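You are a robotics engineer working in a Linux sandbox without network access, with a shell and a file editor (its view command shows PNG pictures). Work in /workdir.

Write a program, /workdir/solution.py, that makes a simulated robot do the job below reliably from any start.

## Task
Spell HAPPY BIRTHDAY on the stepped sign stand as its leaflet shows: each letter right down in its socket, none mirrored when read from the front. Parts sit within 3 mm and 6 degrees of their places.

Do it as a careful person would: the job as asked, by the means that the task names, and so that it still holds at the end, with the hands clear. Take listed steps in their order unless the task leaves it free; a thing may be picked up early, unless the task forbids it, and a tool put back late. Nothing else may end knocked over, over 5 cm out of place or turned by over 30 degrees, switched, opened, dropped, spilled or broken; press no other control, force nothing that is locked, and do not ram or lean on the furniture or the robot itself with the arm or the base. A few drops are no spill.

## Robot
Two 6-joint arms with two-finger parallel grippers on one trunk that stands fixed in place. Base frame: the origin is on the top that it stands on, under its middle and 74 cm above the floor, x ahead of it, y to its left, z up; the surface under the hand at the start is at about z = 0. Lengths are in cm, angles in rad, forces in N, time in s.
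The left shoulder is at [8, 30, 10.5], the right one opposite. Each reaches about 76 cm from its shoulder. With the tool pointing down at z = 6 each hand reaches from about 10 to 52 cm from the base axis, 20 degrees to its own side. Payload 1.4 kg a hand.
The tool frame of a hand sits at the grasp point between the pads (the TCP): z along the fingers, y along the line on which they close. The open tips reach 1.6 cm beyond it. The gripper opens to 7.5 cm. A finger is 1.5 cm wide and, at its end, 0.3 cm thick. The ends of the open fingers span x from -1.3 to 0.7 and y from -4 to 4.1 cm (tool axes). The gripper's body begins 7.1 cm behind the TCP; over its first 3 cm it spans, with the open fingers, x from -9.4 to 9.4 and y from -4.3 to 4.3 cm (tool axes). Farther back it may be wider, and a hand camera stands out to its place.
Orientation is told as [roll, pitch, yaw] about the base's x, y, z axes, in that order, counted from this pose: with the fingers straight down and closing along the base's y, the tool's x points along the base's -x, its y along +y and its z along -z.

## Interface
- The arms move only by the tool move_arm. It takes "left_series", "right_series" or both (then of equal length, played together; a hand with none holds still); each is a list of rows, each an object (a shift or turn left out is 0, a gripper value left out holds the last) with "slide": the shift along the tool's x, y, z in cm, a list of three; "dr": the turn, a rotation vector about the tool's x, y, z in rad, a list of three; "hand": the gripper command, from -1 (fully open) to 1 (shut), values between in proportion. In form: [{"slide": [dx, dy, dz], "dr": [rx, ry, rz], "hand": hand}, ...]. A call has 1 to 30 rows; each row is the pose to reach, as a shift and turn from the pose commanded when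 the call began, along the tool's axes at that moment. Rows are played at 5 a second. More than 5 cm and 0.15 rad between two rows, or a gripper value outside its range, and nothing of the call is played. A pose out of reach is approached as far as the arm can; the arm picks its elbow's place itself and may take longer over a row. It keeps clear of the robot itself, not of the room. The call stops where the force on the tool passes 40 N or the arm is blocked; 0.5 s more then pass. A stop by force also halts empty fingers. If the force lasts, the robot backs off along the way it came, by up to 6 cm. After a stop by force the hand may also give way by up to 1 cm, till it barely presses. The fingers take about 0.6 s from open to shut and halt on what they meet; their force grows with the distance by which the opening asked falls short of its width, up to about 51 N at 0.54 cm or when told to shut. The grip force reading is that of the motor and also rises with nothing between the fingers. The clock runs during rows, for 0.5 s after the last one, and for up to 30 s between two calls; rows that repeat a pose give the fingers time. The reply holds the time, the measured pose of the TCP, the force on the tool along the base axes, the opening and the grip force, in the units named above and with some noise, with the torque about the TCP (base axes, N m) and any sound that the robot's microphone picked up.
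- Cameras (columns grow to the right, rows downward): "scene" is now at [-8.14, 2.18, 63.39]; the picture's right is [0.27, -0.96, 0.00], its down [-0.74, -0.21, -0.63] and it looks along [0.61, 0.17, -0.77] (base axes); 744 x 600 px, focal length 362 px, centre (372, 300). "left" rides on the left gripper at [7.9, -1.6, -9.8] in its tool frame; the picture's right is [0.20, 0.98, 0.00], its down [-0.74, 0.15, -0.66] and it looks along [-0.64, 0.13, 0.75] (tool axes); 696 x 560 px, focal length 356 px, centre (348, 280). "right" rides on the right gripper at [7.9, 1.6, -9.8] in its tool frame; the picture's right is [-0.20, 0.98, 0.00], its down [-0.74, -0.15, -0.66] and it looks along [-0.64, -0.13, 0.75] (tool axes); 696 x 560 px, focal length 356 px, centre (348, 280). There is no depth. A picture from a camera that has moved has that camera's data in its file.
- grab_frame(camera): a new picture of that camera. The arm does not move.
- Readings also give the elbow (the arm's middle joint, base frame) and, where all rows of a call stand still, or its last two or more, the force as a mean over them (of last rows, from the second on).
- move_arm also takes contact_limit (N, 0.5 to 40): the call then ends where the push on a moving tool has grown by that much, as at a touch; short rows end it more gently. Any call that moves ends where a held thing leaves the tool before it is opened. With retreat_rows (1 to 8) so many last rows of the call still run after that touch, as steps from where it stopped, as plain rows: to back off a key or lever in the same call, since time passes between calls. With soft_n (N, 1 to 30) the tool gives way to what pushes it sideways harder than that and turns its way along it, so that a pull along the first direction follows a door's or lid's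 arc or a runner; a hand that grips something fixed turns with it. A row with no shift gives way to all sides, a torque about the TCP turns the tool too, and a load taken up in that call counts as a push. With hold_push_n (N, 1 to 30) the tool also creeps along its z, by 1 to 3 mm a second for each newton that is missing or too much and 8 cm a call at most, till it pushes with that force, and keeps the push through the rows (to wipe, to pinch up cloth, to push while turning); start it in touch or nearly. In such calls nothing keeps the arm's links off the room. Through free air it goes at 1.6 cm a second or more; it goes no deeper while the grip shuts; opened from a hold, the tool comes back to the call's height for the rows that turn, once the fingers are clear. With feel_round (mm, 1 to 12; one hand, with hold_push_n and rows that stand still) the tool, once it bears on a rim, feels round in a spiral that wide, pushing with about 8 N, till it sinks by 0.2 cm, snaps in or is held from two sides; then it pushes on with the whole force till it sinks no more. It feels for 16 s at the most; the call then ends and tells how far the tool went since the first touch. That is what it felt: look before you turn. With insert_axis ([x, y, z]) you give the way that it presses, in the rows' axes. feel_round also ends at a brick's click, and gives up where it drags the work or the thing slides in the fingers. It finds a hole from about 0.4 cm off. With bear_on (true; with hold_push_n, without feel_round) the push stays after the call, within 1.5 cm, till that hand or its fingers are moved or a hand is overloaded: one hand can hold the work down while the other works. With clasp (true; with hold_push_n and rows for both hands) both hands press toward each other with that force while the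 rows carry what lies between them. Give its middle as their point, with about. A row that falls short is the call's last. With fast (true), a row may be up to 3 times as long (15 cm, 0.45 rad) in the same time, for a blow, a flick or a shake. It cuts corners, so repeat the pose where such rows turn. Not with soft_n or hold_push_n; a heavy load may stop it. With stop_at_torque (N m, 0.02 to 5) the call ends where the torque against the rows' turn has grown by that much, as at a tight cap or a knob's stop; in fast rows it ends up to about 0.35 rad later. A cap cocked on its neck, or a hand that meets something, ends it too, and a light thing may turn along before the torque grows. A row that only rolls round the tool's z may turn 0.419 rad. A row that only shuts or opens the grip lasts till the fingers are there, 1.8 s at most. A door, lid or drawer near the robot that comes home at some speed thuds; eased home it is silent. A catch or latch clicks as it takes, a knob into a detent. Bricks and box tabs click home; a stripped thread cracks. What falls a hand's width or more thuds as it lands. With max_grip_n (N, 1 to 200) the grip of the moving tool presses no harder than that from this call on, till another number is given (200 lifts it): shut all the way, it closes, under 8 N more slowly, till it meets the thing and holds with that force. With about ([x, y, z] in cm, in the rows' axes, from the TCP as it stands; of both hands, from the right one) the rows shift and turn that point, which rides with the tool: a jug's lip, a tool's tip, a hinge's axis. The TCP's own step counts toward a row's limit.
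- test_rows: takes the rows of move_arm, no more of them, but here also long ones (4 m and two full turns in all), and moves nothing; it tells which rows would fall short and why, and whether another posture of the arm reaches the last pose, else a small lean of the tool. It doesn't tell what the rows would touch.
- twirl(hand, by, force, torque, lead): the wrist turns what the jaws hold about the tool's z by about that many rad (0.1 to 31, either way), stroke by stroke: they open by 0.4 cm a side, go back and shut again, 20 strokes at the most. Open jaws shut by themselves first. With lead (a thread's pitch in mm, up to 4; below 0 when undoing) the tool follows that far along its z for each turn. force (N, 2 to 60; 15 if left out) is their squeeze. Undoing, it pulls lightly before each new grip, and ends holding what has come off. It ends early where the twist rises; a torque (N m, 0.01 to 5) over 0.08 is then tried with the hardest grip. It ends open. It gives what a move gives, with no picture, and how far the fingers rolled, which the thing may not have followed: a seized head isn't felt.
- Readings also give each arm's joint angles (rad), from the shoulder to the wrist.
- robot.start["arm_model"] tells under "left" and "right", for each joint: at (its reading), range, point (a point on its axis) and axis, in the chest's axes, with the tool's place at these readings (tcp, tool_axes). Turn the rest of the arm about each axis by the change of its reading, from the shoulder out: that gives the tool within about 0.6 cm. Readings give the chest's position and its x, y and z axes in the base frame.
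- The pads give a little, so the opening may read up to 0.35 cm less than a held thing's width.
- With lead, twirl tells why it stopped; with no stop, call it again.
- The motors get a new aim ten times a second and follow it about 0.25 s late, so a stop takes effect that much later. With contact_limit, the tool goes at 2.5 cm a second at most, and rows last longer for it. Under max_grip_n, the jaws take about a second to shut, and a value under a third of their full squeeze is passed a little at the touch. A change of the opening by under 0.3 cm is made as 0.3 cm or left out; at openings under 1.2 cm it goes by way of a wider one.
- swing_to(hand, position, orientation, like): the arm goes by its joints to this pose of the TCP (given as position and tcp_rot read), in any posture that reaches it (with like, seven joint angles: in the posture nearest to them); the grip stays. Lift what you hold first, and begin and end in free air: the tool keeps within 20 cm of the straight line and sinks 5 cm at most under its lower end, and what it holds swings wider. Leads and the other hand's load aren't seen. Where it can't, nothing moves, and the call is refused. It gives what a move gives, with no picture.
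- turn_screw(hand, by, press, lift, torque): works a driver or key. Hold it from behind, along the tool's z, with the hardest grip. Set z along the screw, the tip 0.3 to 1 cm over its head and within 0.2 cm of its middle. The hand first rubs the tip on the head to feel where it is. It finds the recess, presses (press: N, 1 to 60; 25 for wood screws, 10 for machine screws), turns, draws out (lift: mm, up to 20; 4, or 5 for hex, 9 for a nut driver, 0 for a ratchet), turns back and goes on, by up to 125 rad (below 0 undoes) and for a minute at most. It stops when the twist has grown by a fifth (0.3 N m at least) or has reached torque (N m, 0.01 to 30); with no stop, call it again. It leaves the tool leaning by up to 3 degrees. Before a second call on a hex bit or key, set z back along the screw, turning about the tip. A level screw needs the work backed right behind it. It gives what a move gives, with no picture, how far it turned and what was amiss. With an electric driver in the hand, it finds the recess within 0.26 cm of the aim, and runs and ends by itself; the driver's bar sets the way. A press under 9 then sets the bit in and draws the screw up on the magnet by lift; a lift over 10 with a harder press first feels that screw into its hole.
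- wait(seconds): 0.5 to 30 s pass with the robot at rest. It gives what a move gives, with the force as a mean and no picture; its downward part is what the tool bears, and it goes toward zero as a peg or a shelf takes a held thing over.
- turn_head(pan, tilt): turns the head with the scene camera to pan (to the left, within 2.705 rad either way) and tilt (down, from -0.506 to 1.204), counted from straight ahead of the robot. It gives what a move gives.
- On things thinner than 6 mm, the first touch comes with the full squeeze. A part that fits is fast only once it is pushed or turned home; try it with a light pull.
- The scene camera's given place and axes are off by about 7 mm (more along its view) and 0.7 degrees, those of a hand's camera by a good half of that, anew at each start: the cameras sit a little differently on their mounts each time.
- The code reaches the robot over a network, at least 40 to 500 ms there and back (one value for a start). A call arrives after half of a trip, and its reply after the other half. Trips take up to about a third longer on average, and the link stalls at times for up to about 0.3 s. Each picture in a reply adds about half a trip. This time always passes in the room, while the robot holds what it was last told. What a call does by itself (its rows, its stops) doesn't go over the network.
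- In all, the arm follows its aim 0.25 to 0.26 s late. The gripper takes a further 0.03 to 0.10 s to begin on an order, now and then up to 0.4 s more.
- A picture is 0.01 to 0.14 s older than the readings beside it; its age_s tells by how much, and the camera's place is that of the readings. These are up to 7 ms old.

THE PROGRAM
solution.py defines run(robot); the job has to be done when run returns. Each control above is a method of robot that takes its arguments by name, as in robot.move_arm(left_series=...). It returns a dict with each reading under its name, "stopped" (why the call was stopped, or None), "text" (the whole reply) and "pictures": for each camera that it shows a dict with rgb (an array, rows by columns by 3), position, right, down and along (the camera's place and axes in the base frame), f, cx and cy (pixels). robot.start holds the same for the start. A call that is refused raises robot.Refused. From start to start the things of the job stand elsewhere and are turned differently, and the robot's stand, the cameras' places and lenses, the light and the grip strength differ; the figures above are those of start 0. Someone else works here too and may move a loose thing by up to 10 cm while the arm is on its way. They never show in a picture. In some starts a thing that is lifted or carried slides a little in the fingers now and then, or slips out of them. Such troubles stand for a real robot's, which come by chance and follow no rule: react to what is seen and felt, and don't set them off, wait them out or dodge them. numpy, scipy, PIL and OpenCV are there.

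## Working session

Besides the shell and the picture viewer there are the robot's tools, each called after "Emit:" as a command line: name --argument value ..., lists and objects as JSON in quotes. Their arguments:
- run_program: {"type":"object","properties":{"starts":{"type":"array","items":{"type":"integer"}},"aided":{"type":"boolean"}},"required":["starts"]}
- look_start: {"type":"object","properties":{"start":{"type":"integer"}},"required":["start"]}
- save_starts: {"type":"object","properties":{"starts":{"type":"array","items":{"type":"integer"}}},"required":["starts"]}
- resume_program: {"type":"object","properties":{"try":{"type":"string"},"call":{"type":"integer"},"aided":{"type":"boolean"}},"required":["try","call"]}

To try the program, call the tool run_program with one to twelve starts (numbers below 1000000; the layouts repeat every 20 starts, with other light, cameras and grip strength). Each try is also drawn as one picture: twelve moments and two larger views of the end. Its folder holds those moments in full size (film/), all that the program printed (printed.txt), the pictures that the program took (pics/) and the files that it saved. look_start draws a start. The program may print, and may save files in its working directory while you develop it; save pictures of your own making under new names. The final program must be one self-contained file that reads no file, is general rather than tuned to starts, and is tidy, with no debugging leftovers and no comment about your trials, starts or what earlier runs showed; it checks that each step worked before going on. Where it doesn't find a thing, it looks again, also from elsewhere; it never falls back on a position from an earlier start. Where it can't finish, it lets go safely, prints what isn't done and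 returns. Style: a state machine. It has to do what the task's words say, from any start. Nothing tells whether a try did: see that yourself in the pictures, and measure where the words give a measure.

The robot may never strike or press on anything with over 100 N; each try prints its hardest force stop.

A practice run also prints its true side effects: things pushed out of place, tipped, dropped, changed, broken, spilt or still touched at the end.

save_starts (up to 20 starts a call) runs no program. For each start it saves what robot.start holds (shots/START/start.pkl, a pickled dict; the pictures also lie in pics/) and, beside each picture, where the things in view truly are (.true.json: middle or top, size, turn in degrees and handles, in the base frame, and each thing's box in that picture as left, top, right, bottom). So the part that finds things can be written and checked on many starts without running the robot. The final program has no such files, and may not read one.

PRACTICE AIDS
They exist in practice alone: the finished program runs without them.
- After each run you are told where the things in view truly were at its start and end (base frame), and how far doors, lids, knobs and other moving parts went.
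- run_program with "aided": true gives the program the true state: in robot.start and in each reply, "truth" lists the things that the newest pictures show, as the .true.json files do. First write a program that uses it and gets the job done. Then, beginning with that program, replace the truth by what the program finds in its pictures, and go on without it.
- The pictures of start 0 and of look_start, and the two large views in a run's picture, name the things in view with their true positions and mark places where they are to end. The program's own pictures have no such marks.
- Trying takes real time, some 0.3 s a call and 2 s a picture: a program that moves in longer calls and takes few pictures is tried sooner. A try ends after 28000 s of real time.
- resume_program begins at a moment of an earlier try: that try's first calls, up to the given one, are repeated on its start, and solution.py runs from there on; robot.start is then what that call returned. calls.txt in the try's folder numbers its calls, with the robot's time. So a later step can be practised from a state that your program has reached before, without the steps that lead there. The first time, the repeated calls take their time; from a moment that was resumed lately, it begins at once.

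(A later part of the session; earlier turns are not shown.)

```bash
cd /workdir; cat src/s1_geometry.py src/s2_shapes.py src/s3_vision.py
```

```text
"""Spell HAPPY BIRTHDAY on the stepped sign stand.

Lengths are in cm and angles in rad. A pose is a 4 x 4 matrix. The frame of the
stand and of a letter has x in the reading direction, y to the rear and z up.
"""
import contextlib
import functools
import itertools
import math
from collections import Counter
from dataclasses import dataclass, field, replace

import cv2
import numpy as np
from scipy.optimize import least_squares
from scipy.spatial import ConvexHull
from scipy.spatial.distance import cdist
from scipy.spatial.transform import Rotation

# ---------------------------------------------------------------- geometry

X, Y, Z = np.eye(3)
DOWN = np.diag([-1.0, 1.0, -1.0, 1.0])


def shift(offset):
    """Pose that only translates."""
    result = np.eye(4)
    result[:3, 3] = offset
    return result


def turn(vector):
    """Pose that only rotates, by a rotation vector."""
    result = np.eye(4)
    result[:3, :3] = cv2.Rodrigues(np.asarray(vector, float))[0]
    return result


def turn_about(point, vector):
    return shift(point) @ turn(vector) @ shift(-np.asarray(point))


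def from_twist(twist):
    return shift(twist[:3]) @ turn(twist[3:])


def inverse(pose):
    result = np.eye(4)
    result[:3, :3] = pose[:3, :3].T
    result[:3, 3] = -pose[:3, 3] @ pose[:3, :3]
    return result


def twist_between(start, end):
    """Shift and rotation vector from one pose to another, in the axes of the first."""
    step = inverse(start) @ end
    return np.concatenate([step[:3, 3], Rotation.from_matrix(step[:3, :3]).as_rotvec()])


def gap(start, end):
    """Distance and angle between two poses."""
    twist = twist_between(start, end)
    return np.linalg.norm(twist[:3]), np.linalg.norm(twist[3:])


def is_near(first, second, length, angle):
    return all(np.less(gap(first, second), (length, angle)))


def from_axes(axes, origin):
    left, _, right = np.linalg.svd(np.transpose(axes))
    result = shift(origin)
    result[:3, :3] = left @ right
    return result


def level_frame(tool):
    """The frame at the TCP with x along the pads, y across them and z up."""
    return from_axes([np.cross(tool[:3, 1], Z), tool[:3, 1], Z], tool[:3, 3])


def on_table(x, y, yaw):
    return shift([x, y, 0]) @ turn(yaw * Z)


def heading(pose):
    return math.atan2(pose[1, 0], pose[0, 0])


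def place(pose, points):
    return points @ pose[:3, :3].T + pose[:3, 3]


def place_balls(pose, balls):
    return np.column_stack([place(pose, balls[:, :3]), balls[:, 3]])


def unit(vectors):
    return vectors / np.maximum(np.linalg.norm(vectors, axis=-1, keepdims=True), 1e-9)


def dot(first, second):
    return (first * second).sum(-1)


# ---------------------------------------------------------------- shapes of the things

FOOT = np.array([1.6, 1.0, 0.98])       # half length, half depth, height
HALF_THICK, STROKE = 0.638, 0.393       # half thickness of a glyph, radius of its strokes
LOW, HIGH = 1.18, 4.66                  # heights between which the strokes run
SOCKET = np.array([1.64, 1.04, 0.8])    # half length, half depth, depth
PITCH = 4.0
# Each step of the stand: its word, half length, front, rear, height, middle of the sockets.
STEPS = (('HAPPY', 10.6, 0.8, 5.8, 6.8, 3.3), ('BIRTHDAY', 16.6, -5.8, 0.8, 2.2, -2.5))
BEVEL = 0.04                            # how far inside the outer edges of the stand they appear
LEAFLET_SIZE = (21.0, 19.3, 15.3, 26.5)  # half width, depth, how far back its top lies, height
ONE_WAY = 'PBRD'                        # letters that read wrongly from behind


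def bowl(right, bulge, top, bottom):
    """A stroke that leaves the stem, bends round in half an ellipse and comes back."""
    angle = np.linspace(0, math.pi, 9)
    arc = zip(right - bulge * (1 - np.sin(angle)), bottom + (top - bottom) * (1 + np.cos(angle)) / 2)
    return [(STEM[0][0], top), *arc, (STEM[0][0], bottom)]


STEM = [(-0.993, LOW), (-0.993, HIGH)]
STROKES = {
    'H': [STEM, [(0.993, LOW), (0.993, HIGH)], [(-0.99, 2.97), (0.99, 2.97)]],
    'A': [[(-1.07, LOW), (0, HIGH), (1.07, LOW)], [(-0.7, 2.16), (0.7, 2.16)]],
    'P': [STEM, bowl(1.04, 0.91, HIGH, 2.77)],
    'Y': [[(-1.09, HIGH), (0, 2.86), (1.09, HIGH)], [(0, LOW), (0, 2.86)]],
    'B': [STEM, bowl(0.89, 0.82, HIGH, 3.22), bowl(1.05, 1.3, 3.22, LOW)],
    'I': [[(0, LOW), (0, HIGH)], [(-0.59, HIGH), (0.59, HIGH)], [(-0.59, LOW), (0.59, LOW)]],
    'R': [STEM, bowl(0.99, 0.84, HIGH, 2.86), [(-0.04, 2.86), (1.02, LOW)]],
    'T': [[(0, LOW), (0, HIGH)], [(-1.085, HIGH), (1.085, HIGH)]],
    'D': [STEM, bowl(1.09, 1.65, HIGH, LOW)],
}


class Convex:
    """A convex solid, given by its corners."""

    def __init__(self, corners):
        self.corners = np.array(corners, float)
        self.planes = np.unique(ConvexHull(self.corners).equations.round(6), axis=0)

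    def distance(self, points):
        return (points @ self.planes[:, :3].T + self.planes[:, 3]).max(-1)

    def span(self, eye, points):
        """Where the rays from the eye (0) through the points (1) enter and leave."""
        rate = (points - eye) @ self.planes[:, :3].T
        cross = -(self.planes[:, :3] @ eye + self.planes[:, 3]) / np.where(rate == 0, 1e-12, rate)
        return np.where(rate < 0, cross, 0).max(1), np.where(rate >= 0, cross, 1e3).min(1)

    def cast(self, eye, points):
        enter, leave = self.span(eye, points)
        return np.where(enter < leave, enter, np.inf)


def box(low, high):
    return Convex(list(itertools.product(*zip(low, high))))


class Glyph:
    """The coloured part of a letter: round-ended strokes, drawn out along y."""

    CELL, REACH = 0.025, 4.0

    def __init__(self, strokes):
        self.segments = np.array([pair for stroke in strokes for pair in zip(stroke, stroke[1:])], float)
        self.bounds = box([-1.6, -HALF_THICK, FOOT[2]], [1.6, HALF_THICK, HIGH + STROKE])
        self.corner = np.array([0, 3.0]) - self.REACH
        ticks = np.arange(0, 2 * self.REACH, self.CELL)
        self.grid = self.flat_distance(np.stack(np.meshgrid(ticks, ticks), -1) + self.corner)
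        self.outlines = self.trace()
        angle = np.arange(12) * math.pi / 6
        ring = STROKE * np.column_stack([np.cos(angle), np.sin(angle)])
        flat = np.maximum((self.segments[:, :, None] + ring).reshape(len(self.segments), -1, 2), [-9, FOOT[2]])
        self.pieces = np.concatenate([np.insert(flat, 1, y, axis=2) for y in (-HALF_THICK, HALF_THICK)], 1)

    def flat_distance(self, points):
        nearest = np.inf
        for start, end in self.segments:
            along = np.clip((points - start) @ (end - start) / ((end - start) @ (end - start)), 0, 1)
            nearest = np.minimum(nearest, np.linalg.norm(points - start - along[..., None] * (end - start), axis=-1))
        return np.maximum(nearest - STROKE, FOOT[2] - points[..., 1])

    def trace(self):
        """Closed runs of points on the outline of the face, each with its normals."""
        outlines = []
        for contour in cv2.findContours((self.grid < 0).astype(np.uint8), cv2.RETR_LIST, cv2.CHAIN_APPROX_NONE)[0]:
            points = contour[:, 0] * self.CELL + self.corner
            for _ in range(2):
                distance = self.flat_distance(points)
                normals = unit(np.column_stack([self.flat_distance(points + 1e-4 * axis) - distance for axis in np.eye(2)]))
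                points = points - distance[:, None] * normals
            outlines.append((np.insert(points, 1, 0, axis=1), np.insert(normals, 1, 0, axis=1)))
        return outlines

    def look_up(self, points):
        cell = np.clip((points[..., ::2] - self.corner) / self.CELL + 0.5, 0, len(self.grid) - 1).astype(int)
        return self.grid[cell[..., 1], cell[..., 0]]

    def distance(self, points):
        flat, depth = self.look_up(points), abs(points[..., 1]) - HALF_THICK
        solid = np.where((flat > 0) & (depth > 0), np.hypot(flat, depth), np.maximum(flat, depth))
        return np.maximum(solid, self.bounds.distance(points))

    def cast(self, eye, points):
        enter, leave = self.bounds.span(eye, points)
        marks = enter[:, None] + (leave - enter)[:, None] * np.linspace(0, 1, 24)
        inside = self.look_up(eye + marks[..., None] * (points - eye)[:, None]) < 0
        return np.where(inside & (enter < leave)[:, None], marks, np.inf).min(1)

    def edges(self, eye):
        """Rim of the glyph as seen from the eye: points, tangents and outward directions."""
        found = []
        for points, normals in self.outlines:
            facing = dot(normals, eye - points) > 0
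            for y in (-1, 1):
                rim = (facing != (y * eye[1] > HALF_THICK)) & (np.arange(len(points)) % 7 == 0)
                outward = np.where(facing[rim, None], y * Y, normals[rim])
                found.append((points[rim] + y * HALF_THICK * Y, np.cross(normals[rim], Y), outward))
            for index in np.nonzero(facing != np.roll(facing, 1))[0]:
                pair, outward = points[[index - 1, index]], normals[index - 1] + normals[index]
                bulge = pair[np.argmax(pair @ outward)]
                if normals[index - 1] @ normals[index] < 0.9:
                    bulge = np.array([bulge[0], 0, FOOT[2]]) if bulge[2] < FOOT[2] + 0.1 else None
                if bulge is not None:
                    line = bulge + np.linspace(-0.7, 0.7, 7)[:, None] * HALF_THICK * Y
                    found.append((line, np.tile(Y, (7, 1)), np.tile(outward, (7, 1))))
        points, tangents, outward = map(np.vstack, zip(*found))
        across = unit(np.cross(tangents, eye - points))
        across *= np.sign(dot(across, outward))[:, None]
        free = np.isinf(self.cast(eye, points + 0.04 * across)) & np.isinf(self.cast(eye, points + 0.15 * across))
        return points[free], tangents[free], across[free], np.zeros(free.sum(), bool)


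class Wireframe:
    """Straight edges, each between a first face and a second one that lies in more shade."""

    def __init__(self, lines, spacing):
        rows = []
        for start, end, first, second, rim in lines:
            start, end = np.array(start, float), np.array(end, float)
            count = max(2, int(np.linalg.norm(end - start) / spacing[rim]))
            rows += [(start + (end - start) * (i + 1) / (count + 1), unit(end - start), first, second, rim)
                     for i in range(count)]
        self.points, self.tangents, self.first, self.second, self.crease = map(np.array, zip(*rows))

    def edges(self, eye):
        """Edges seen from the eye: points, tangents, outward directions and which are creases."""
        sight = unit(eye - self.points)
        first, second = dot(self.first, sight), dot(self.second, sight)
        rim = (first * second < 0) & (self.crease != 'hole')
        seen = np.where(self.crease == 'plain', rim, first > 0.1)
        outward = np.where((first > 0)[:, None], self.second, self.first)
        return self.points[seen], self.tangents[seen], outward[seen], ~rim[seen]


def ring_lines(low, high, height, face, crease):
    corners = [(low[0], low[1]), (high[0], low[1]), (high[0], high[1]), (low[0], high[1])]
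    sides = [side * (-1 if crease == 'hole' else 1) for side in (-Y, X, Y, -X)]
    return [((*corners[i], height), (*corners[(i + 1) % 4], height), face, sides[i], crease) for i in range(4)]


def box_lines(low, high):
    posts = [((x, y, low[2]), (x, y, high[2]), side * X, end * Y, 'plain')
             for x, side in ((low[0], -1), (high[0], 1)) for y, end in ((low[1], -1), (high[1], 1))]
    return ring_lines(low, high, high[2], Z, 'top') + ring_lines(low, high, low[2], -Z, 'plain') + posts


@dataclass
class Shape:
    solids: list                                  # for collisions and lines of sight
    rims: dict = field(default_factory=dict)      # edge models by the colour of their surface

    def __post_init__(self):
        corners = np.vstack([getattr(solid, 'bounds', solid).corners for solid in self.solids])
        self.middle = (corners.min(0) + corners.max(0)) / 2
        self.radius = np.linalg.norm(corners - self.middle, axis=1).max()


@dataclass(eq=False)
class Body:
    shape: Shape
    pose: np.ndarray

    @property
    def middle(self):
        return place(self.pose, self.shape.middle)

    def distance(self, points):
        local = place(inverse(self.pose), points)
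        return np.min([solid.distance(local) for solid in self.shape.solids], axis=0)

    def cast(self, eye, points):
        back = inverse(self.pose)
        return np.min([solid.cast(place(back, eye), place(back, points)) for solid in self.shape.solids], axis=0)


def make_letters():
    low, high = -FOOT * [1, 1, 0], FOOT
    foot, frame = box(low, high), Wireframe(box_lines(low + 0.18 * Z, high), {'top': 0.18, 'plain': 0.18})
    glyphs = {kind: Glyph(strokes) for kind, strokes in STROKES.items()}
    return {kind: Shape([glyph, foot], {kind: glyph, 'pale': frame}) for kind, glyph in glyphs.items()}


def make_stand():
    """The shape of the stand, and the kind and seated pose of each letter in the leaflet's order."""
    solids, lines, seats = [], [], []
    for word, half, front, rear, height, row in STEPS:
        solids.append(box([-half, front, 0], [half, rear, height]))
        outline = box_lines([BEVEL - half, front + BEVEL, 0.1], [half - BEVEL, rear - BEVEL, height])
        lines += [line for line in outline if word == 'HAPPY' or min(line[0][1], line[1][1]) < 0]
        for index, kind in enumerate(word):
            middle = np.array([(index - (len(word) - 1) / 2) * PITCH, row])
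            lines += ring_lines(middle - SOCKET[:2] - BEVEL / 2, middle + SOCKET[:2] + BEVEL / 2, height, Z, 'hole')
            seats.append((kind, shift([*middle, height - SOCKET[2]])))
    return Shape(solids, {'wood': Wireframe(lines, {'hole': 0.3, 'top': 0.8, 'plain': 1.0})}), seats


def make_leaflet():
    """The folded card behind the stand, from the middle of its lower front edge."""
    half, depth, ridge, height = LEAFLET_SIZE
    corners = [(x, y, z) for x in (-half, half) for y, z in ((0, 0), (depth, 0), (ridge, height))]
    return Shape([Convex(corners)])


def resting_poses(shape):
    """Poses in which a letter rests on the table: upright, on its front, its back, either side, or its head."""
    glyph, foot = shape.solids
    planes = ConvexHull(np.vstack([glyph.pieces.reshape(-1, 3), foot.corners])).equations
    poses = [np.eye(4)]
    for side in (-Y, Y, -X, X, Z):
        near = planes[planes[:, :3] @ side > 0.85]
        plane = near[np.argmax(near[:, :3] @ [0, 0, 2.0] + near[:, 3])]
        pose = shift(-plane[3] * Z)
        pose[:3, :3] = Rotation.align_vectors([-Z], [plane[:3]])[0].as_matrix()
        poses.append(pose)
    return poses


LETTERS = make_letters()
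RESTS = {kind: resting_poses(shape) for kind, shape in LETTERS.items()}
STAND, SEATS = make_stand()
LEAFLET = make_leaflet()


# ---------------------------------------------------------------- vision

# Ranges of hue (degrees) and of saturation for each surface, with the table taken as grey.
COLOURS = {'B': [(312, 346, 0.35, 1)], 'H': [(346, 369, 0.38, 1)], 'I': [(9, 24, 0.42, 1), (9, 29, 0.7, 1)],
           'D': [(9, 24.5, 0.32, 1)], 'P': [(35, 60, 0.52, 1), (29, 60, 0.72, 1)], 'Y': [(80, 135, 0.3, 1)],
           'T': [(155, 197, 0.3, 1)], 'A': [(203, 240, 0.3, 1)], 'R': [(248, 292, 0.25, 1)],
           'wood': [(23.5, 37, 0.27, 0.72)], 'pale': [(0, 361, -1, 0.22)]}
DARK = 0.62     # brightness below which the fingers lie


def table_colour(pictures, part=np.s_[:240:4, ::4]):
    """The middling colour of what is nearly grey in that part of the pictures."""
    pixels = np.vstack([np.asarray(picture['rgb'], np.float32)[part].reshape(-1, 3) for picture in pictures])
    most, least = pixels.max(1), pixels.min(1)
    plain = pixels[(most - least < 0.25 * most) & (most > 70) & (most < 225)]
    return np.median(plain, axis=0) if len(plain) else np.full(3, 160, np.float32)


class View:
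    """A picture with the pose of its camera and the bodies of the robot that hide things in it."""

    def __init__(self, picture, grey, pose, screens=()):
        self.pose, self.screens = pose, list(screens)
        self.focal, self.centre = picture['f'], np.array([picture['cx'], picture['cy']]) - 0.5
        self.image = cv2.GaussianBlur(np.asarray(picture['rgb'], np.float32) / grey, (0, 0), 0.7)
        self.size = np.array(self.image.shape[1::-1])
        self.hue, self.saturation, self.value = cv2.split(cv2.cvtColor(self.image, cv2.COLOR_RGB2HSV))
        self.masks = {}

    @property
    def eye(self):
        return self.pose[:3, 3]

    def mask(self, colour):
        if colour not in self.masks:
            inside = np.zeros(self.hue.shape, bool)
            for first, last, least, most in COLOURS[colour]:
                hue = (self.hue >= first) & (self.hue < last) | (self.hue < last - 360)
                inside |= hue & (self.saturation > least) & (self.saturation <= most)
            inside &= self.value > (0.55 if colour == 'pale' else 0.15)
            self.masks[colour] = inside.astype(np.uint8)
        return self.masks[colour]

    def depth(self, points):
        return (points - self.eye) @ self.pose[:3, 2]

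    def project(self, points):
        local = (points - self.eye) @ self.pose[:3, :3]
        return self.centre + self.focal * local[..., :2] / np.maximum(local[..., 2:], 0.5)

    def rays(self, pixels):
        flat = (np.asarray(pixels) - self.centre) / self.focal
        return np.insert(flat, 2, 1, axis=-1) @ self.pose[:3, :3].T

    def at_height(self, pixels, height):
        rays = self.rays(pixels)
        return self.eye + rays * (height - self.eye[2]) / np.minimum(rays[..., 2:], -0.02)

    def shows(self, points, others=(), border=4):
        """Which of the points lie in the picture with nothing in front of them."""
        pixels = self.project(points)
        seen = (self.depth(points) > 3) & (pixels > border).all(1) & (pixels < self.size - 1 - border).all(1)
        sight = unit(points - self.eye)
        reach = np.linalg.norm(points - self.eye, axis=1)
        for body in (*self.screens, *others):
            near = seen & (np.linalg.norm(np.cross(sight, body.middle - self.eye), axis=1) < body.shape.radius)
            if near.any():
                seen[near] = body.cast(self.eye, points[near]) > 1 - 0.12 / reach[near]
        return seen

    def find_edges(self, body, others, reach, colours):
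        """Search across each expected edge of the body for the edge in the picture.

        Returns model points, the pixels found, the normals there and how many were sought.
        """
        found, sought = [], 0
        for colour in colours or body.shape.rims:
            points, tangents, outward, crease = body.shape.rims[colour].edges(place(inverse(body.pose), self.eye))
            marks = place(body.pose, points)
            seen = self.shows(marks, [body, *others])
            for other in others:
                near = seen & (np.linalg.norm(marks - other.middle, axis=1) < other.shape.radius + 0.3)
                if near.any():
                    seen[near] = other.distance(marks[near]) > (0.3 if body.shape is STAND else 0.12)
            if not seen.any():
                continue
            points, tangents, outward, crease = points[seen], tangents[seen], outward[seen], crease[seen, None]
            pixels, ahead, aside = (self.project(place(body.pose, points + 0.01 * step))
                                    for step in (0, tangents, outward))
            normals = unit((ahead - pixels)[:, ::-1] * [1, -1])
            normals *= np.sign(dot(aside - pixels, normals))[:, None]
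            offsets = np.arange(-reach - 3, reach + 4)
            line = (pixels[:, None] + offsets[:, None] * normals[:, None]).astype(np.float32)
            profile = cv2.remap(self.image, line, None, cv2.INTER_LINEAR, borderMode=cv2.BORDER_REPLICATE)
            own = cv2.remap(self.mask(colour), line, None, cv2.INTER_NEAREST)
            change = profile[:, 4:-2] - profile[:, 2:-4]
            strength, darker = np.sqrt((change ** 2).mean(2)), change.mean(2) < 0
            inner, outer = np.maximum(own[:, :-6], own[:, 1:-5]), own[:, 6:]
            if colour in LETTERS:
                likely = inner * (1 - np.minimum(outer, own[:, 5:-1]))
            else:
                likely = inner * np.where(crease, outer * darker, np.where(outer, 0.5 * darker, 1))
            peak = np.zeros(strength.shape, bool)
            peak[:, 1:-1] = (strength[:, 1:-1] >= strength[:, :-2]) & (strength[:, 1:-1] > strength[:, 2:])
            nearness = np.exp(-(offsets[3:-3] / reach) ** 2)
            score = np.minimum(strength, 0.2) * (strength > 0.03) * likely * peak * nearness
            good = score.max(1) > 0.01
            best = score.argmax(1)[good]
            before, at, after = (strength[good, best + i] for i in (-1, 0, 1))
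            offset = best - reach + 0.5 * (before - after) / np.minimum(before - 2 * at + after, -1e-6)
            found.append((points[good], pixels[good] + offset[:, None] * normals[good], normals[good]))
            sought += len(points)
        empty = (np.zeros((0, 3)), np.zeros((0, 2)), np.zeros((0, 2)))
        return (*map(np.vstack, zip(empty, *found)), sought)

    def edge_errors(self, pose, pivot, points, pixels, normals):
        """Pixel errors of edge points, and their rates for a twist of the pose about the pivot."""
        to_camera = inverse(self.pose) @ pose
        local = place(to_camera, points)
        errors = dot(self.project(place(pose, points)) - pixels, normals)
        rate = np.column_stack([normals, -dot(normals, local[:, :2]) / local[:, 2]]) * self.focal / local[:, 2:]
        rate = rate @ (to_camera @ pivot)[:3, :3]
        return errors, np.hstack([rate, np.cross(place(inverse(pivot), points), rate)])


@dataclass
class Fit:
    pose: np.ndarray
    hits: int               # edge points that lie where the pose has them
    sought: int
    information: np.ndarray  # of the twist about the pivot

    @property
    def share(self):
        return self.hits / max(self.sought, 1)


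def fit_pose(shape, guess, views, spread, reaches, others=(), colours=None, pivot=np.eye(4), prior=None):
    """Move a shape until its edges lie on those in the views.

    The spread tells how far the pose may be from the prior (the guess, if none is given),
    as a twist of the pivot, a frame fixed to the shape.
    The reaches are the search widths in pixels, round by round.
    """
    pose, prior = guess, (guess if prior is None else prior) @ pivot
    stiffness = np.diag(np.asarray(spread, float) ** -2)
    for reach in reaches:
        edges = [view.find_edges(Body(shape, pose), others, reach, colours) for view in views]
        scale = 0.7 if reach <= 3 else reach / 2.5
        for _ in range(3):
            errors, rates = map(np.concatenate, zip(*(view.edge_errors(pose, pivot, *found[:3])
                                                      for view, found in zip(views, edges))))
            weights = 0.3 / (scale + errors ** 2 / scale) ** 2
            information = rates.T @ (rates * weights[:, None])
            pull = rates.T @ (weights * errors) - stiffness @ twist_between(pose @ pivot, prior)
            pose = pose @ pivot @ from_twist(-np.linalg.solve(information + stiffness, pull)) @ inverse(pivot)
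    pose = from_axes(pose[:3, :3].T, pose[:3, 3])
    return Fit(pose, int((abs(errors) < 0.9).sum()), sum(found[3] for found in edges), information)
```

```bash
cd /workdir; cat src/s4_kinematics.py src/s5_arm.py
```

```text
# ---------------------------------------------------------------- shape and kinematics of the arms

SIDES = {'left': 1.0, 'right': -1.0}
HIP = np.array([6.0, 30.0, 10.5])       # point on the first axis of the left arm
SHOULDER, UPPER_ARM, WRIST = 2.0, 26.4, 7.4
FOREARM, BEND = math.hypot(24.5, 6.0), math.atan2(6.0, 24.5)
HUB_TO_TCP = np.array([4.4, 0.0, 16.63])
LOWEST = np.array([-2.583, -1.536, BEND, -1.536, 0.035, -2.059])
HIGHEST = np.array([3.019, 2.059, 3.054, 1.536, 3.107, 2.059])
SAG = np.array([2.2e-4, 1.5e-4, 7e-4])  # give of shoulder, elbow and wrist per cm of the hand's lever
# Outline of a finger's inner face (tool x, z), and its thickness by z.
FINGER_FRONT = np.array([(0.5, 1.6), (0.7, 0.8), (0.9, -2.0), (1.1, -7.0)])
FINGER_BACK = np.array([(-1.1, 1.6), (-1.6, 0.8), (-3.0, -1.3), (-5.0, -3.2), (-7.0, -4.3), (-9.6, -5.2), (-9.6, -7.0)])
FINGER_THICKNESS = ([-6.0, 1.6], [2.6, 0.3])
FULL_OPENING = 7.5
# Balls (x, y, z, radius) of which the robot keeps its hands clear: the head's pole and the bases of the arms.
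POLE_BALLS = np.array([(4.3 - 0.39 * z, 0, z, 2.3) for z in np.arange(0, 46, 2.5)] + [(1.5, 0, -6, 8), (-10, 0, 60, 12)])
BASE_BALLS = np.array([(x, side * (HIP[1] + y), z, radius) for side in (-1, 1) for x, y, z, radius in
                       [(4.3, 0, z, 6.6) for z in (0, 4, 8.3)] + [(x, y, 2.6, 3.3) for x in (2, 6.7) for y in (-7.8, -4, 4, 7.8)]])


def chain(side, joints):
    """Tool poses, and the places of shoulder, elbow, wrist and hub, for any number of postures."""
    sign, q = SIDES[side], np.moveaxis(np.asarray(joints, float)[..., None], -2, 0)
    out = np.cos(q[0]) * X - sign * np.sin(q[0]) * Y
    aside = np.cos(q[0]) * Y + sign * np.sin(q[0]) * X
    forearm, hand = q[1] + q[2] - BEND, q[1] + q[2] + q[3]
    shoulder = HIP * [1, sign, 1] + SHOULDER * out
    elbow = shoulder + UPPER_ARM * (out * np.sin(q[1]) + Z * np.cos(q[1]))
    wrist = elbow + FOREARM * (out * np.sin(forearm) + Z * np.cos(forearm))
    ahead, under = out * np.sin(hand) + Z * np.cos(hand), out * np.cos(hand) - Z * np.sin(hand)
    hub = wrist + WRIST * ahead
    along = ahead * np.sin(q[4]) - sign * aside * np.cos(q[4])
    across = aside * np.sin(q[4]) + sign * ahead * np.cos(q[4])
    front = under * np.cos(q[5]) - sign * across * np.sin(q[5])
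    closing = across * np.cos(q[5]) + sign * under * np.sin(q[5])
    tool = np.zeros(hub.shape[:-1] + (4, 4))
    tool[..., :3, :] = np.stack([front, closing, along, hub + HUB_TO_TCP[0] * front + HUB_TO_TCP[2] * along], -1)
    tool[..., 3, 3] = 1
    return tool, np.stack([shoulder, elbow, wrist, hub, hub - 6.5 * under], -2)


def solve_joints(side, tool):
    """Joint angles that put the tool at a pose, or None if it is too far away."""
    sign, front, along = SIDES[side], tool[:3, 0], tool[:3, 2]
    hub = tool[:3, 3] - tool[:3, :3] @ HUB_TO_TCP - HIP * [1, sign, 1]
    bearing = math.atan2(hub[1], hub[0])
    out, aside = np.array([[math.cos(bearing), math.sin(bearing), 0], [-math.sin(bearing), math.cos(bearing), 0]])
    hand = math.atan2(-along[2], along @ out) + math.pi / 2
    far, up = hub @ out - SHOULDER - WRIST * math.sin(hand), hub[2] - WRIST * math.cos(hand)
    cosine = (far * far + up * up - UPPER_ARM ** 2 - FOREARM ** 2) / (2 * UPPER_ARM * FOREARM)
    if abs(cosine) >= 1:
        return None
    elbow = math.acos(cosine)
    shoulder = math.atan2(far, up) - math.atan2(FOREARM * math.sin(elbow), UPPER_ARM + FOREARM * cosine)
    swing = math.acos(np.clip(-sign * along @ aside, -1, 1))
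    under = out * math.cos(hand) - Z * math.sin(hand)
    across = aside * math.sin(swing) + sign * (out * math.sin(hand) + Z * math.cos(hand)) * math.cos(swing)
    return np.array([-sign * bearing, shoulder, elbow + BEND, hand - shoulder - elbow - BEND, swing,
                     -sign * math.atan2(front @ across, front @ under)])


def leeway(joints):
    """How far the nearest joint is from the end of its range."""
    return min((joints - LOWEST).min(), (HIGHEST - joints).min())


def sag(joints):
    """How much further the weight of the hand bends the joints than their motors tell."""
    q = np.moveaxis(joints, -1, 0)
    hand = (WRIST + 4) * np.sin(q[1] + q[2] + q[3])
    forearm = hand + FOREARM * np.sin(q[1] + q[2] - BEND)
    result = np.zeros(np.shape(joints))
    result[..., 1:4] = SAG * np.stack([forearm + UPPER_ARM * np.sin(q[1]), forearm, hand], -1)
    return result


def finger_bodies(tool, opening):
    """The fingers, slightly enlarged, as they stand in the way of the hand's camera."""
    bodies = []
    for sign in (-1, 1):
        corners = [(x, sign * (opening / 2 + y), z) for x, z, thickness in
                   ((0.5, 1.7, 0.45), (-1.2, 1.7, 0.45), (0.5, -1.0, 0.9), (0.5, -7, 2.9), (-7, -5, 2.9))
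                   for y in (0, thickness)]
        bodies.append(Body(Shape([Convex(corners)]), tool))
    return bodies + [Body(Shape([box([-9.4, -4.9, -11], [1.6, 4.9, -6.3])]), tool)]


@functools.lru_cache
def hand_balls(side, opening):
    """Balls (x, y, z, radius in the tool frame) that fill the fingers, the gripper and its camera."""
    balls = []
    for z in (1.6, 1.2, 0.8, 0.3, -0.2, -0.8, -1.4, -2.1, -3.0, -4.0, -5.2):
        front, back = (np.interp(-z, -edge[:, 1], edge[:, 0]) for edge in (FINGER_FRONT, FINGER_BACK))
        radius = np.interp(z, *FINGER_THICKNESS) / 2
        for sign in (-1, 1):
            balls += [(x, sign * opening / 2, z, 0) for x in (front, back)]
            balls += [(x, sign * (opening / 2 + radius), z, radius) for x in np.linspace(back + radius, front - radius, 3)]
    balls += [(x, y, -8.2, 1.7) for x in (-8.2, -5.6, -3.0, -0.4) for y in (-2.9, 0, 2.9)]
    balls += [(-4.4, 0, z, 3.3) for z in (-11, -14, -17)]
    balls += [(8.7, -1.8 * SIDES[side], -10.7, 2.1), (5.5, -SIDES[side], -12, 1.8), (2, 0, -12, 1.8)]
    return np.array(balls)


def link_balls(points):
    """Centres and radii of balls along the upper arm, the forearm and the wrist."""
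    marks = ((0, 1, (0, 0.2, 0.4, 0.6, 0.8, 1), 4.5), (1, 2, (0.2, 0.4, 0.6, 0.8, 1), 4.5),
             (2, 3, (0.5, 1), 3.8), (3, 4, (1,), 3.8))
    centres = [points[..., a, :] + part * (points[..., b, :] - points[..., a, :])
               for a, b, parts, _ in marks for part in parts]
    return np.stack(centres, -2), np.array([radius for _, _, parts, radius in marks for _ in parts])


def self_clearance(hand, radii, points, base):
    """Free space between an arm and the fixed parts of the robot, and between its hand and its upper arm."""
    def apart(centres, sizes, balls):
        distances = cdist(centres.reshape(-1, 3), balls[:, :3]) - balls[:, 3]
        return (distances.min(1).reshape(len(centres), -1) - sizes).min(1)

    offsets, upper_arm = hand - points[:, :1], points[:, 1:2] - points[:, :1]
    along = np.clip(dot(offsets, upper_arm) / UPPER_ARM ** 2, 0, 1)
    folded = (np.linalg.norm(offsets - along[..., None] * upper_arm, axis=2) - radii).min(1) - 4.5
    fixed = np.vstack([POLE_BALLS, place_balls(base, BASE_BALLS)])
    return np.min([folded, apart(hand, radii, fixed), apart(*link_balls(points), POLE_BALLS)], axis=0)


def link_bodies(tool, points):
    """Rough hulls of an arm's links and gripper, as they stand in the way of the other cameras."""
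    cube = np.array(list(itertools.product((-4.5, 4.5), repeat=3)))
    joints = [points[0] * [1, 1, 0], *points[:4]]
    hulls = [np.vstack([start + cube, end + cube]) for start, end in zip(joints, joints[1:])]
    hulls.append(place(tool, box([-10, -5, -20], [10.5, 5, -5]).corners))
    return [Body(Shape([Convex(hull)]), np.eye(4)) for hull in hulls]


# ---------------------------------------------------------------- moving an arm

ROW_SHIFT, ROW_TURN = 4.2, 0.135        # longest step between two rows of a call
FINGERTIP = np.array([0.45, 3.9, 1.6])  # outermost point of an open finger, as its camera sees it
# Heights of the poses on the way up from a letter or a seat, and how far the hand may lean outward there.
RISES = ((0, 0.04), (1.3, 0.06), (2.5, 0.14), (3.8, 0.24), (5.0, 0.34), (6.5, 0.44))
# Usual size of an arm's errors: joint offsets, twist of the camera's mount, shift and tilt of the base.
ERROR_SPREAD = np.concatenate([np.repeat([0.008, 0.04, 0.3, 0.006], 3), [1.0, 0.6, 0.2, 0.015, 0.015]])


class Halted(Exception):
    """A move could not be made, or did not run to its end."""


class Arm:
    """One arm. Postures are joint angles as the motors read them; poses are calibrated ones."""

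    def __init__(self, robot, side):
        self.robot, self.side = robot, side
        sign = SIDES[side]
        self.lens = from_axes([[0.202 * sign, 0.979, 0.002 * sign], [-0.738, 0.153 * sign, -0.657],
                               [-0.643, 0.133 * sign, 0.754]], [7.88, -1.57 * sign, -9.8])
        self.set_errors(np.zeros(len(ERROR_SPREAD)))
        self.grey = table_colour([robot.start['pictures'][side]])
        self.read(robot.start)
        self.command, self.in_step = self.posture, False
        self.trim = np.zeros(6)         # what is added to a command to make up for friction and load

    def set_errors(self, errors):
        self.errors, self.offsets = errors, errors[:6]
        self.mount = self.lens @ from_twist(errors[6:12])
        hip = shift(HIP * [1, SIDES[self.side], 0])
        self.base = hip @ from_twist(np.append(errors[12:], 0)) @ inverse(hip)

    def read(self, reply):
        tool = shift(reply[self.side + '_position'])
        tool[:3, :3] = Rotation.from_euler('xyz', reply[self.side + '_tcp_rot']).as_matrix() @ DOWN[:3, :3]
        self.posture = self.posture_of(tool, reply)
        self.opening = reply[self.side + '_gripper_width']
        self.force = np.array(reply[self.side + '_force'])

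    def posture_of(self, tool, reply=None):
        posture = solve_joints(self.side, tool)
        if posture is None:
            return np.delete(reply[self.side + '_joint angles'], 2) if reply else self.posture
        return posture

    def frames(self, postures):
        tools, points = chain(self.side, postures + self.offsets + sag(postures))
        return self.base @ tools, place(self.base, points)

    def tool(self, posture=None):
        return self.frames(self.posture if posture is None else posture)[0]

    def camera(self, posture=None):
        return self.tool(posture) @ self.mount

    def aim(self, tool, room=0.03):
        """The posture that brings the tool to a pose with that much room in every joint, or None."""
        joints = solve_joints(self.side, inverse(self.base) @ tool)
        if joints is None:
            return None
        posture = joints - self.offsets - sag(joints - self.offsets)
        return posture if min(leeway(joints), leeway(posture)) > room else None

    def ease(self, tool, most, about=1.6):
        """The pose, leant outward about a point on the tool's z by as little as the wrist needs; or None."""
        pivot = shift(place(tool, about * Z))
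        axis = unit(np.cross(tool[:3, 3] - HIP * [1, SIDES[self.side], 1], Z))
        for angle in np.linspace(0, most, 5):
            leant = pivot @ turn(angle * axis) @ inverse(pivot) @ tool
            if self.aim(leant, 0.04) is not None:
                return leant
        return None

    def way_up(self, tool):
        """Poses from this one straight up, as far as the arm gets."""
        eased = (self.ease(shift(rise * Z) @ tool, lean) for rise, lean in RISES)
        return list(itertools.takewhile(lambda pose: pose is not None, eased))

    def bodies(self):
        tool, points = self.frames(self.posture)
        return finger_bodies(tool, self.opening) + link_bodies(tool, points)

    def shoot(self):
        """A picture from the hand's camera, and the posture in which it was taken."""
        picture = self.robot.grab_frame(camera=self.side)['pictures'][self.side]
        read = from_axes([picture['right'], picture['down'], picture['along']], picture['position'])
        self.posture = self.posture_of(read @ inverse(self.lens))
        return picture, self.posture

    def make_view(self, picture, posture):
        tool, points = self.frames(posture)
        return View(picture, self.grey, tool @ self.mount, finger_bodies(tool, self.opening) + link_bodies(tool, points)[:2])

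    def look(self):
        return self.make_view(*self.shoot())

    def play(self, commands, opening=None, **options):
        """One call through the commanded postures."""
        start, rows = chain(self.side, self.command)[0], []
        for tool in chain(self.side, commands)[0]:
            twist = twist_between(start, tool)
            rows.append({'slide': twist[:3].tolist(), 'dr': twist[3:].tolist()})
            if opening is not None:
                rows[-1]['hand'] = float(np.clip(1 - opening / 3.77, -1, 1)) if opening < FULL_OPENING else -1.0
        try:
            reply = self.robot.move_arm(**{self.side + '_series': rows}, **options)
        except self.robot.Refused as refusal:
            raise Halted(str(refusal)) from None
        self.read(reply)
        self.command = np.array(commands[-1])
        trouble = reply['stopped'] or next((key for key in reply if 'out of reach' in key), None)
        if trouble:
            self.command, self.trim, self.in_step = self.posture, np.zeros(6), False
            raise Halted(trouble)

    def get_in_step(self):
        """Give an absolute command, so that the shifts of later rows start from a known pose."""
        tool = chain(self.side, self.posture)[0]
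        angles = Rotation.from_matrix((tool @ DOWN)[:3, :3]).as_euler('xyz')
        try:
            reply = self.robot.swing_to(hand=self.side, position=tool[:3, 3].tolist(), orientation=angles.tolist(),
                                        like=np.insert(self.posture, 2, 0).tolist())
        except self.robot.Refused:
            return
        self.command, self.trim, self.in_step = self.posture, np.zeros(6), True
        self.read(reply)

    def sweep(self, posture, opening=None):
        """Move all joints evenly to a posture, easing in and out."""
        self.trim = np.zeros(6)
        tools = chain(self.side, np.linspace(self.command, posture, 13))[0]
        steps = np.array([gap(*pair) for pair in zip(tools, tools[1:])]) / [ROW_SHIFT, ROW_TURN]
        length = 12 * steps.max()
        calls = int(length / 18) + 1
        eased = (1 - np.cos(np.linspace(0, math.pi, int(1.57 * length / calls) + 3)[1:])) / 2
        for end in np.linspace(self.command, posture, calls + 1)[1:]:
            self.play(self.command + eased[:, None] * (end - self.command), opening)

    def trimmed(self, posture):
        return np.clip(posture + self.trim, LOWEST + 0.002, HIGHEST - 0.002)

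    def path(self, tools, step):
        """Commands along straight lines from the commanded pose through the given ones."""
        commands, start = [], self.tool(self.command - self.trim)
        for tool in tools:
            twist, (length, angle) = twist_between(start, tool), gap(start, tool)
            count = int(max(length / step, angle / min(0.2 * step, 0.1))) + 1
            commands += [self.aim(start @ from_twist(twist * (i + 1) / count), 0.004) for i in range(count)]
            start = tool
        if any(command is None for command in commands):
            raise Halted('the way is out of reach')
        return [self.trimmed(command) for command in commands]

    def glide(self, *tools, step=1.0, **options):
        """Move the tool along straight lines, by about that many cm a row."""
        commands = [self.command, *self.path(tools, step)]
        commands = commands[1:] + commands[-1:]
        for first in range(0, len(commands), 30):
            self.play(commands[first:first + 30], **options)

    def settle(self, tool, within=0.08, rounds=4, step=1.0):
        """Glide to a pose in free air, and correct the command until the joints are there."""
        self.glide(tool, step=step)
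        wanted = self.command - self.trim
        for _ in range(rounds):
            length, angle = gap(self.tool(), tool)
            if length < within and angle < 0.1 * within:
                break
            self.trim = np.clip(self.trim + wanted - self.posture, -0.03, 0.03)
            self.play([self.trimmed(wanted)] * 2)

    def come_down(self, high, low, within=0.06, rounds=4):
        """Reach the lower pose slowly from the higher one, so that friction acts as it will further down."""
        for count in range(rounds):
            if count:
                self.trim = np.clip(self.command - self.posture, -0.03, 0.03)
            self.glide(high, step=0.7)
            self.glide(low, step=0.15)
            if is_near(self.tool(), low, within, 0.2 * within) or self.tool()[2, 3] > high[2, 3]:
                break

    def rock(self, tool, about):
        """Keep the command at a pose while it wobbles round a point on the tool's z."""
        commands = []
        for row in range(26):
            angle, size = row * math.pi / 3, np.clip(min(row + 1, 23 - row) / 4, 0, 1)
            sway = size * np.array([math.cos(angle), math.sin(angle), 0])
            wobble = shift(0.3 * sway + about * Z) @ turn(0.05 * (np.cross(sway, Z) + size * math.sin(1.5 * angle) * Z))
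            posture = self.aim(tool @ wobble @ shift(-about * Z), 0.004)
            commands.append(self.command if posture is None else self.trimmed(posture))
        self.play(commands)

    def relax(self):
        """Stop pressing on what the hand has run up against."""
        self.play([self.trimmed(self.posture)] * 2)

    def rise(self):
        """Go straight up into free air."""
        tool = self.tool()
        way = [self.ease(shift(rise * Z) @ tool, lean + 0.04) for rise, lean in RISES[1:]]
        self.glide(*(pose for pose in way if pose is not None), step=1.3)

    def feel_down(self, depth):
        """Go down by that much, or until the hand meets something."""
        tool = self.tool()
        way = [self.ease(shift(-drop * Z) @ tool, 0.5) for drop in np.linspace(0, depth, 8)]
        with contextlib.suppress(Halted):
            self.glide(*(pose for pose in way if pose is not None), step=0.5, contact_limit=10)

    def set_opening(self, opening, rows=3):
        self.play([self.command] * rows, opening)


@dataclass
class Sighting:
    """The stand as a hand's camera saw it."""
    arm: Arm
    posture: np.ndarray
    view: View
    fit: Fit


def find_fingertips(views):
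    """Pixels of the two open fingertips: the top of what is dark in all pictures alike."""
    dark = np.median([view.value for view in views], axis=0) < DARK
    _, parts = cv2.connectedComponents(dark.astype(np.uint8))
    rows, columns = np.nonzero(parts == np.bincount(parts[dark], minlength=1).argmax())
    tips = []
    for half in (columns < views[0].centre[0], columns > views[0].centre[0]):
        if not half.any():
            return None
        top = rows[half].min()
        tips.append([columns[half & (rows <= top + 2)].mean(), top - 0.5])
    return np.array(tips)


def calibrate(sightings, stand):
    """Fit the errors of the arms and the pose of the stand to the sightings.

    Returns that pose and the sightings that agree with it; the others are left out, worst first.
    """
    if len(sightings) < 4:
        return stand, []
    arms = list(dict.fromkeys(sighting.arm for sighting in sightings))
    noise = np.diag(np.repeat([0.06, 0.0025], 3) ** 2)
    weights = [np.linalg.inv(np.linalg.cholesky(noise + np.linalg.inv(each.fit.information + 1e-3 * np.eye(6))))
               for each in sightings]
    seen = [inverse(each.view.pose) @ each.fit.pose for each in sightings]
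    views = {arm: [each.view for each in sightings if each.arm is arm] for arm in arms}
    tips = {arm: find_fingertips(views[arm]) for arm in arms if len(views[arm]) >= 3}

    def misfits(values):
        for arm, errors in zip(arms, np.split(values[3:], len(arms))):
            arm.set_errors(errors)
        parts = []
        for each, weight, relative in zip(sightings, weights, seen):
            pivot = shift(inverse(relative)[:3, 3])
            parts.append(weight @ twist_between(on_table(*values[:3]) @ pivot, each.arm.camera(each.posture) @ relative @ pivot))
        for arm, pixels in tips.items():
            if pixels is not None:
                local = place(inverse(arm.mount), FINGERTIP * [[1, -1, 1], [1, 1, 1]])
                view = views[arm][0]
                parts.append((view.centre + view.focal * local[:, :2] / local[:, 2:] - pixels).ravel() / 0.8)
        return np.concatenate(parts + [arm.errors / ERROR_SPREAD for arm in arms])

    start = np.concatenate([[*stand[:2, 3], heading(stand)]] + [arm.errors for arm in arms])
    scale = np.concatenate([[0.5, 0.5, 0.02]] + [ERROR_SPREAD] * len(arms))
    values = least_squares(misfits, start, loss='soft_l1', f_scale=2.0, x_scale=scale, ftol=1e-4).x
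    misfit = np.sqrt((misfits(values)[:6 * len(sightings)].reshape(-1, 6) ** 2).mean(1))
    if misfit.max() > 3:
        return calibrate([each for index, each in enumerate(sightings) if index != misfit.argmax()], stand)
    return on_table(*values[:3]), sightings
```

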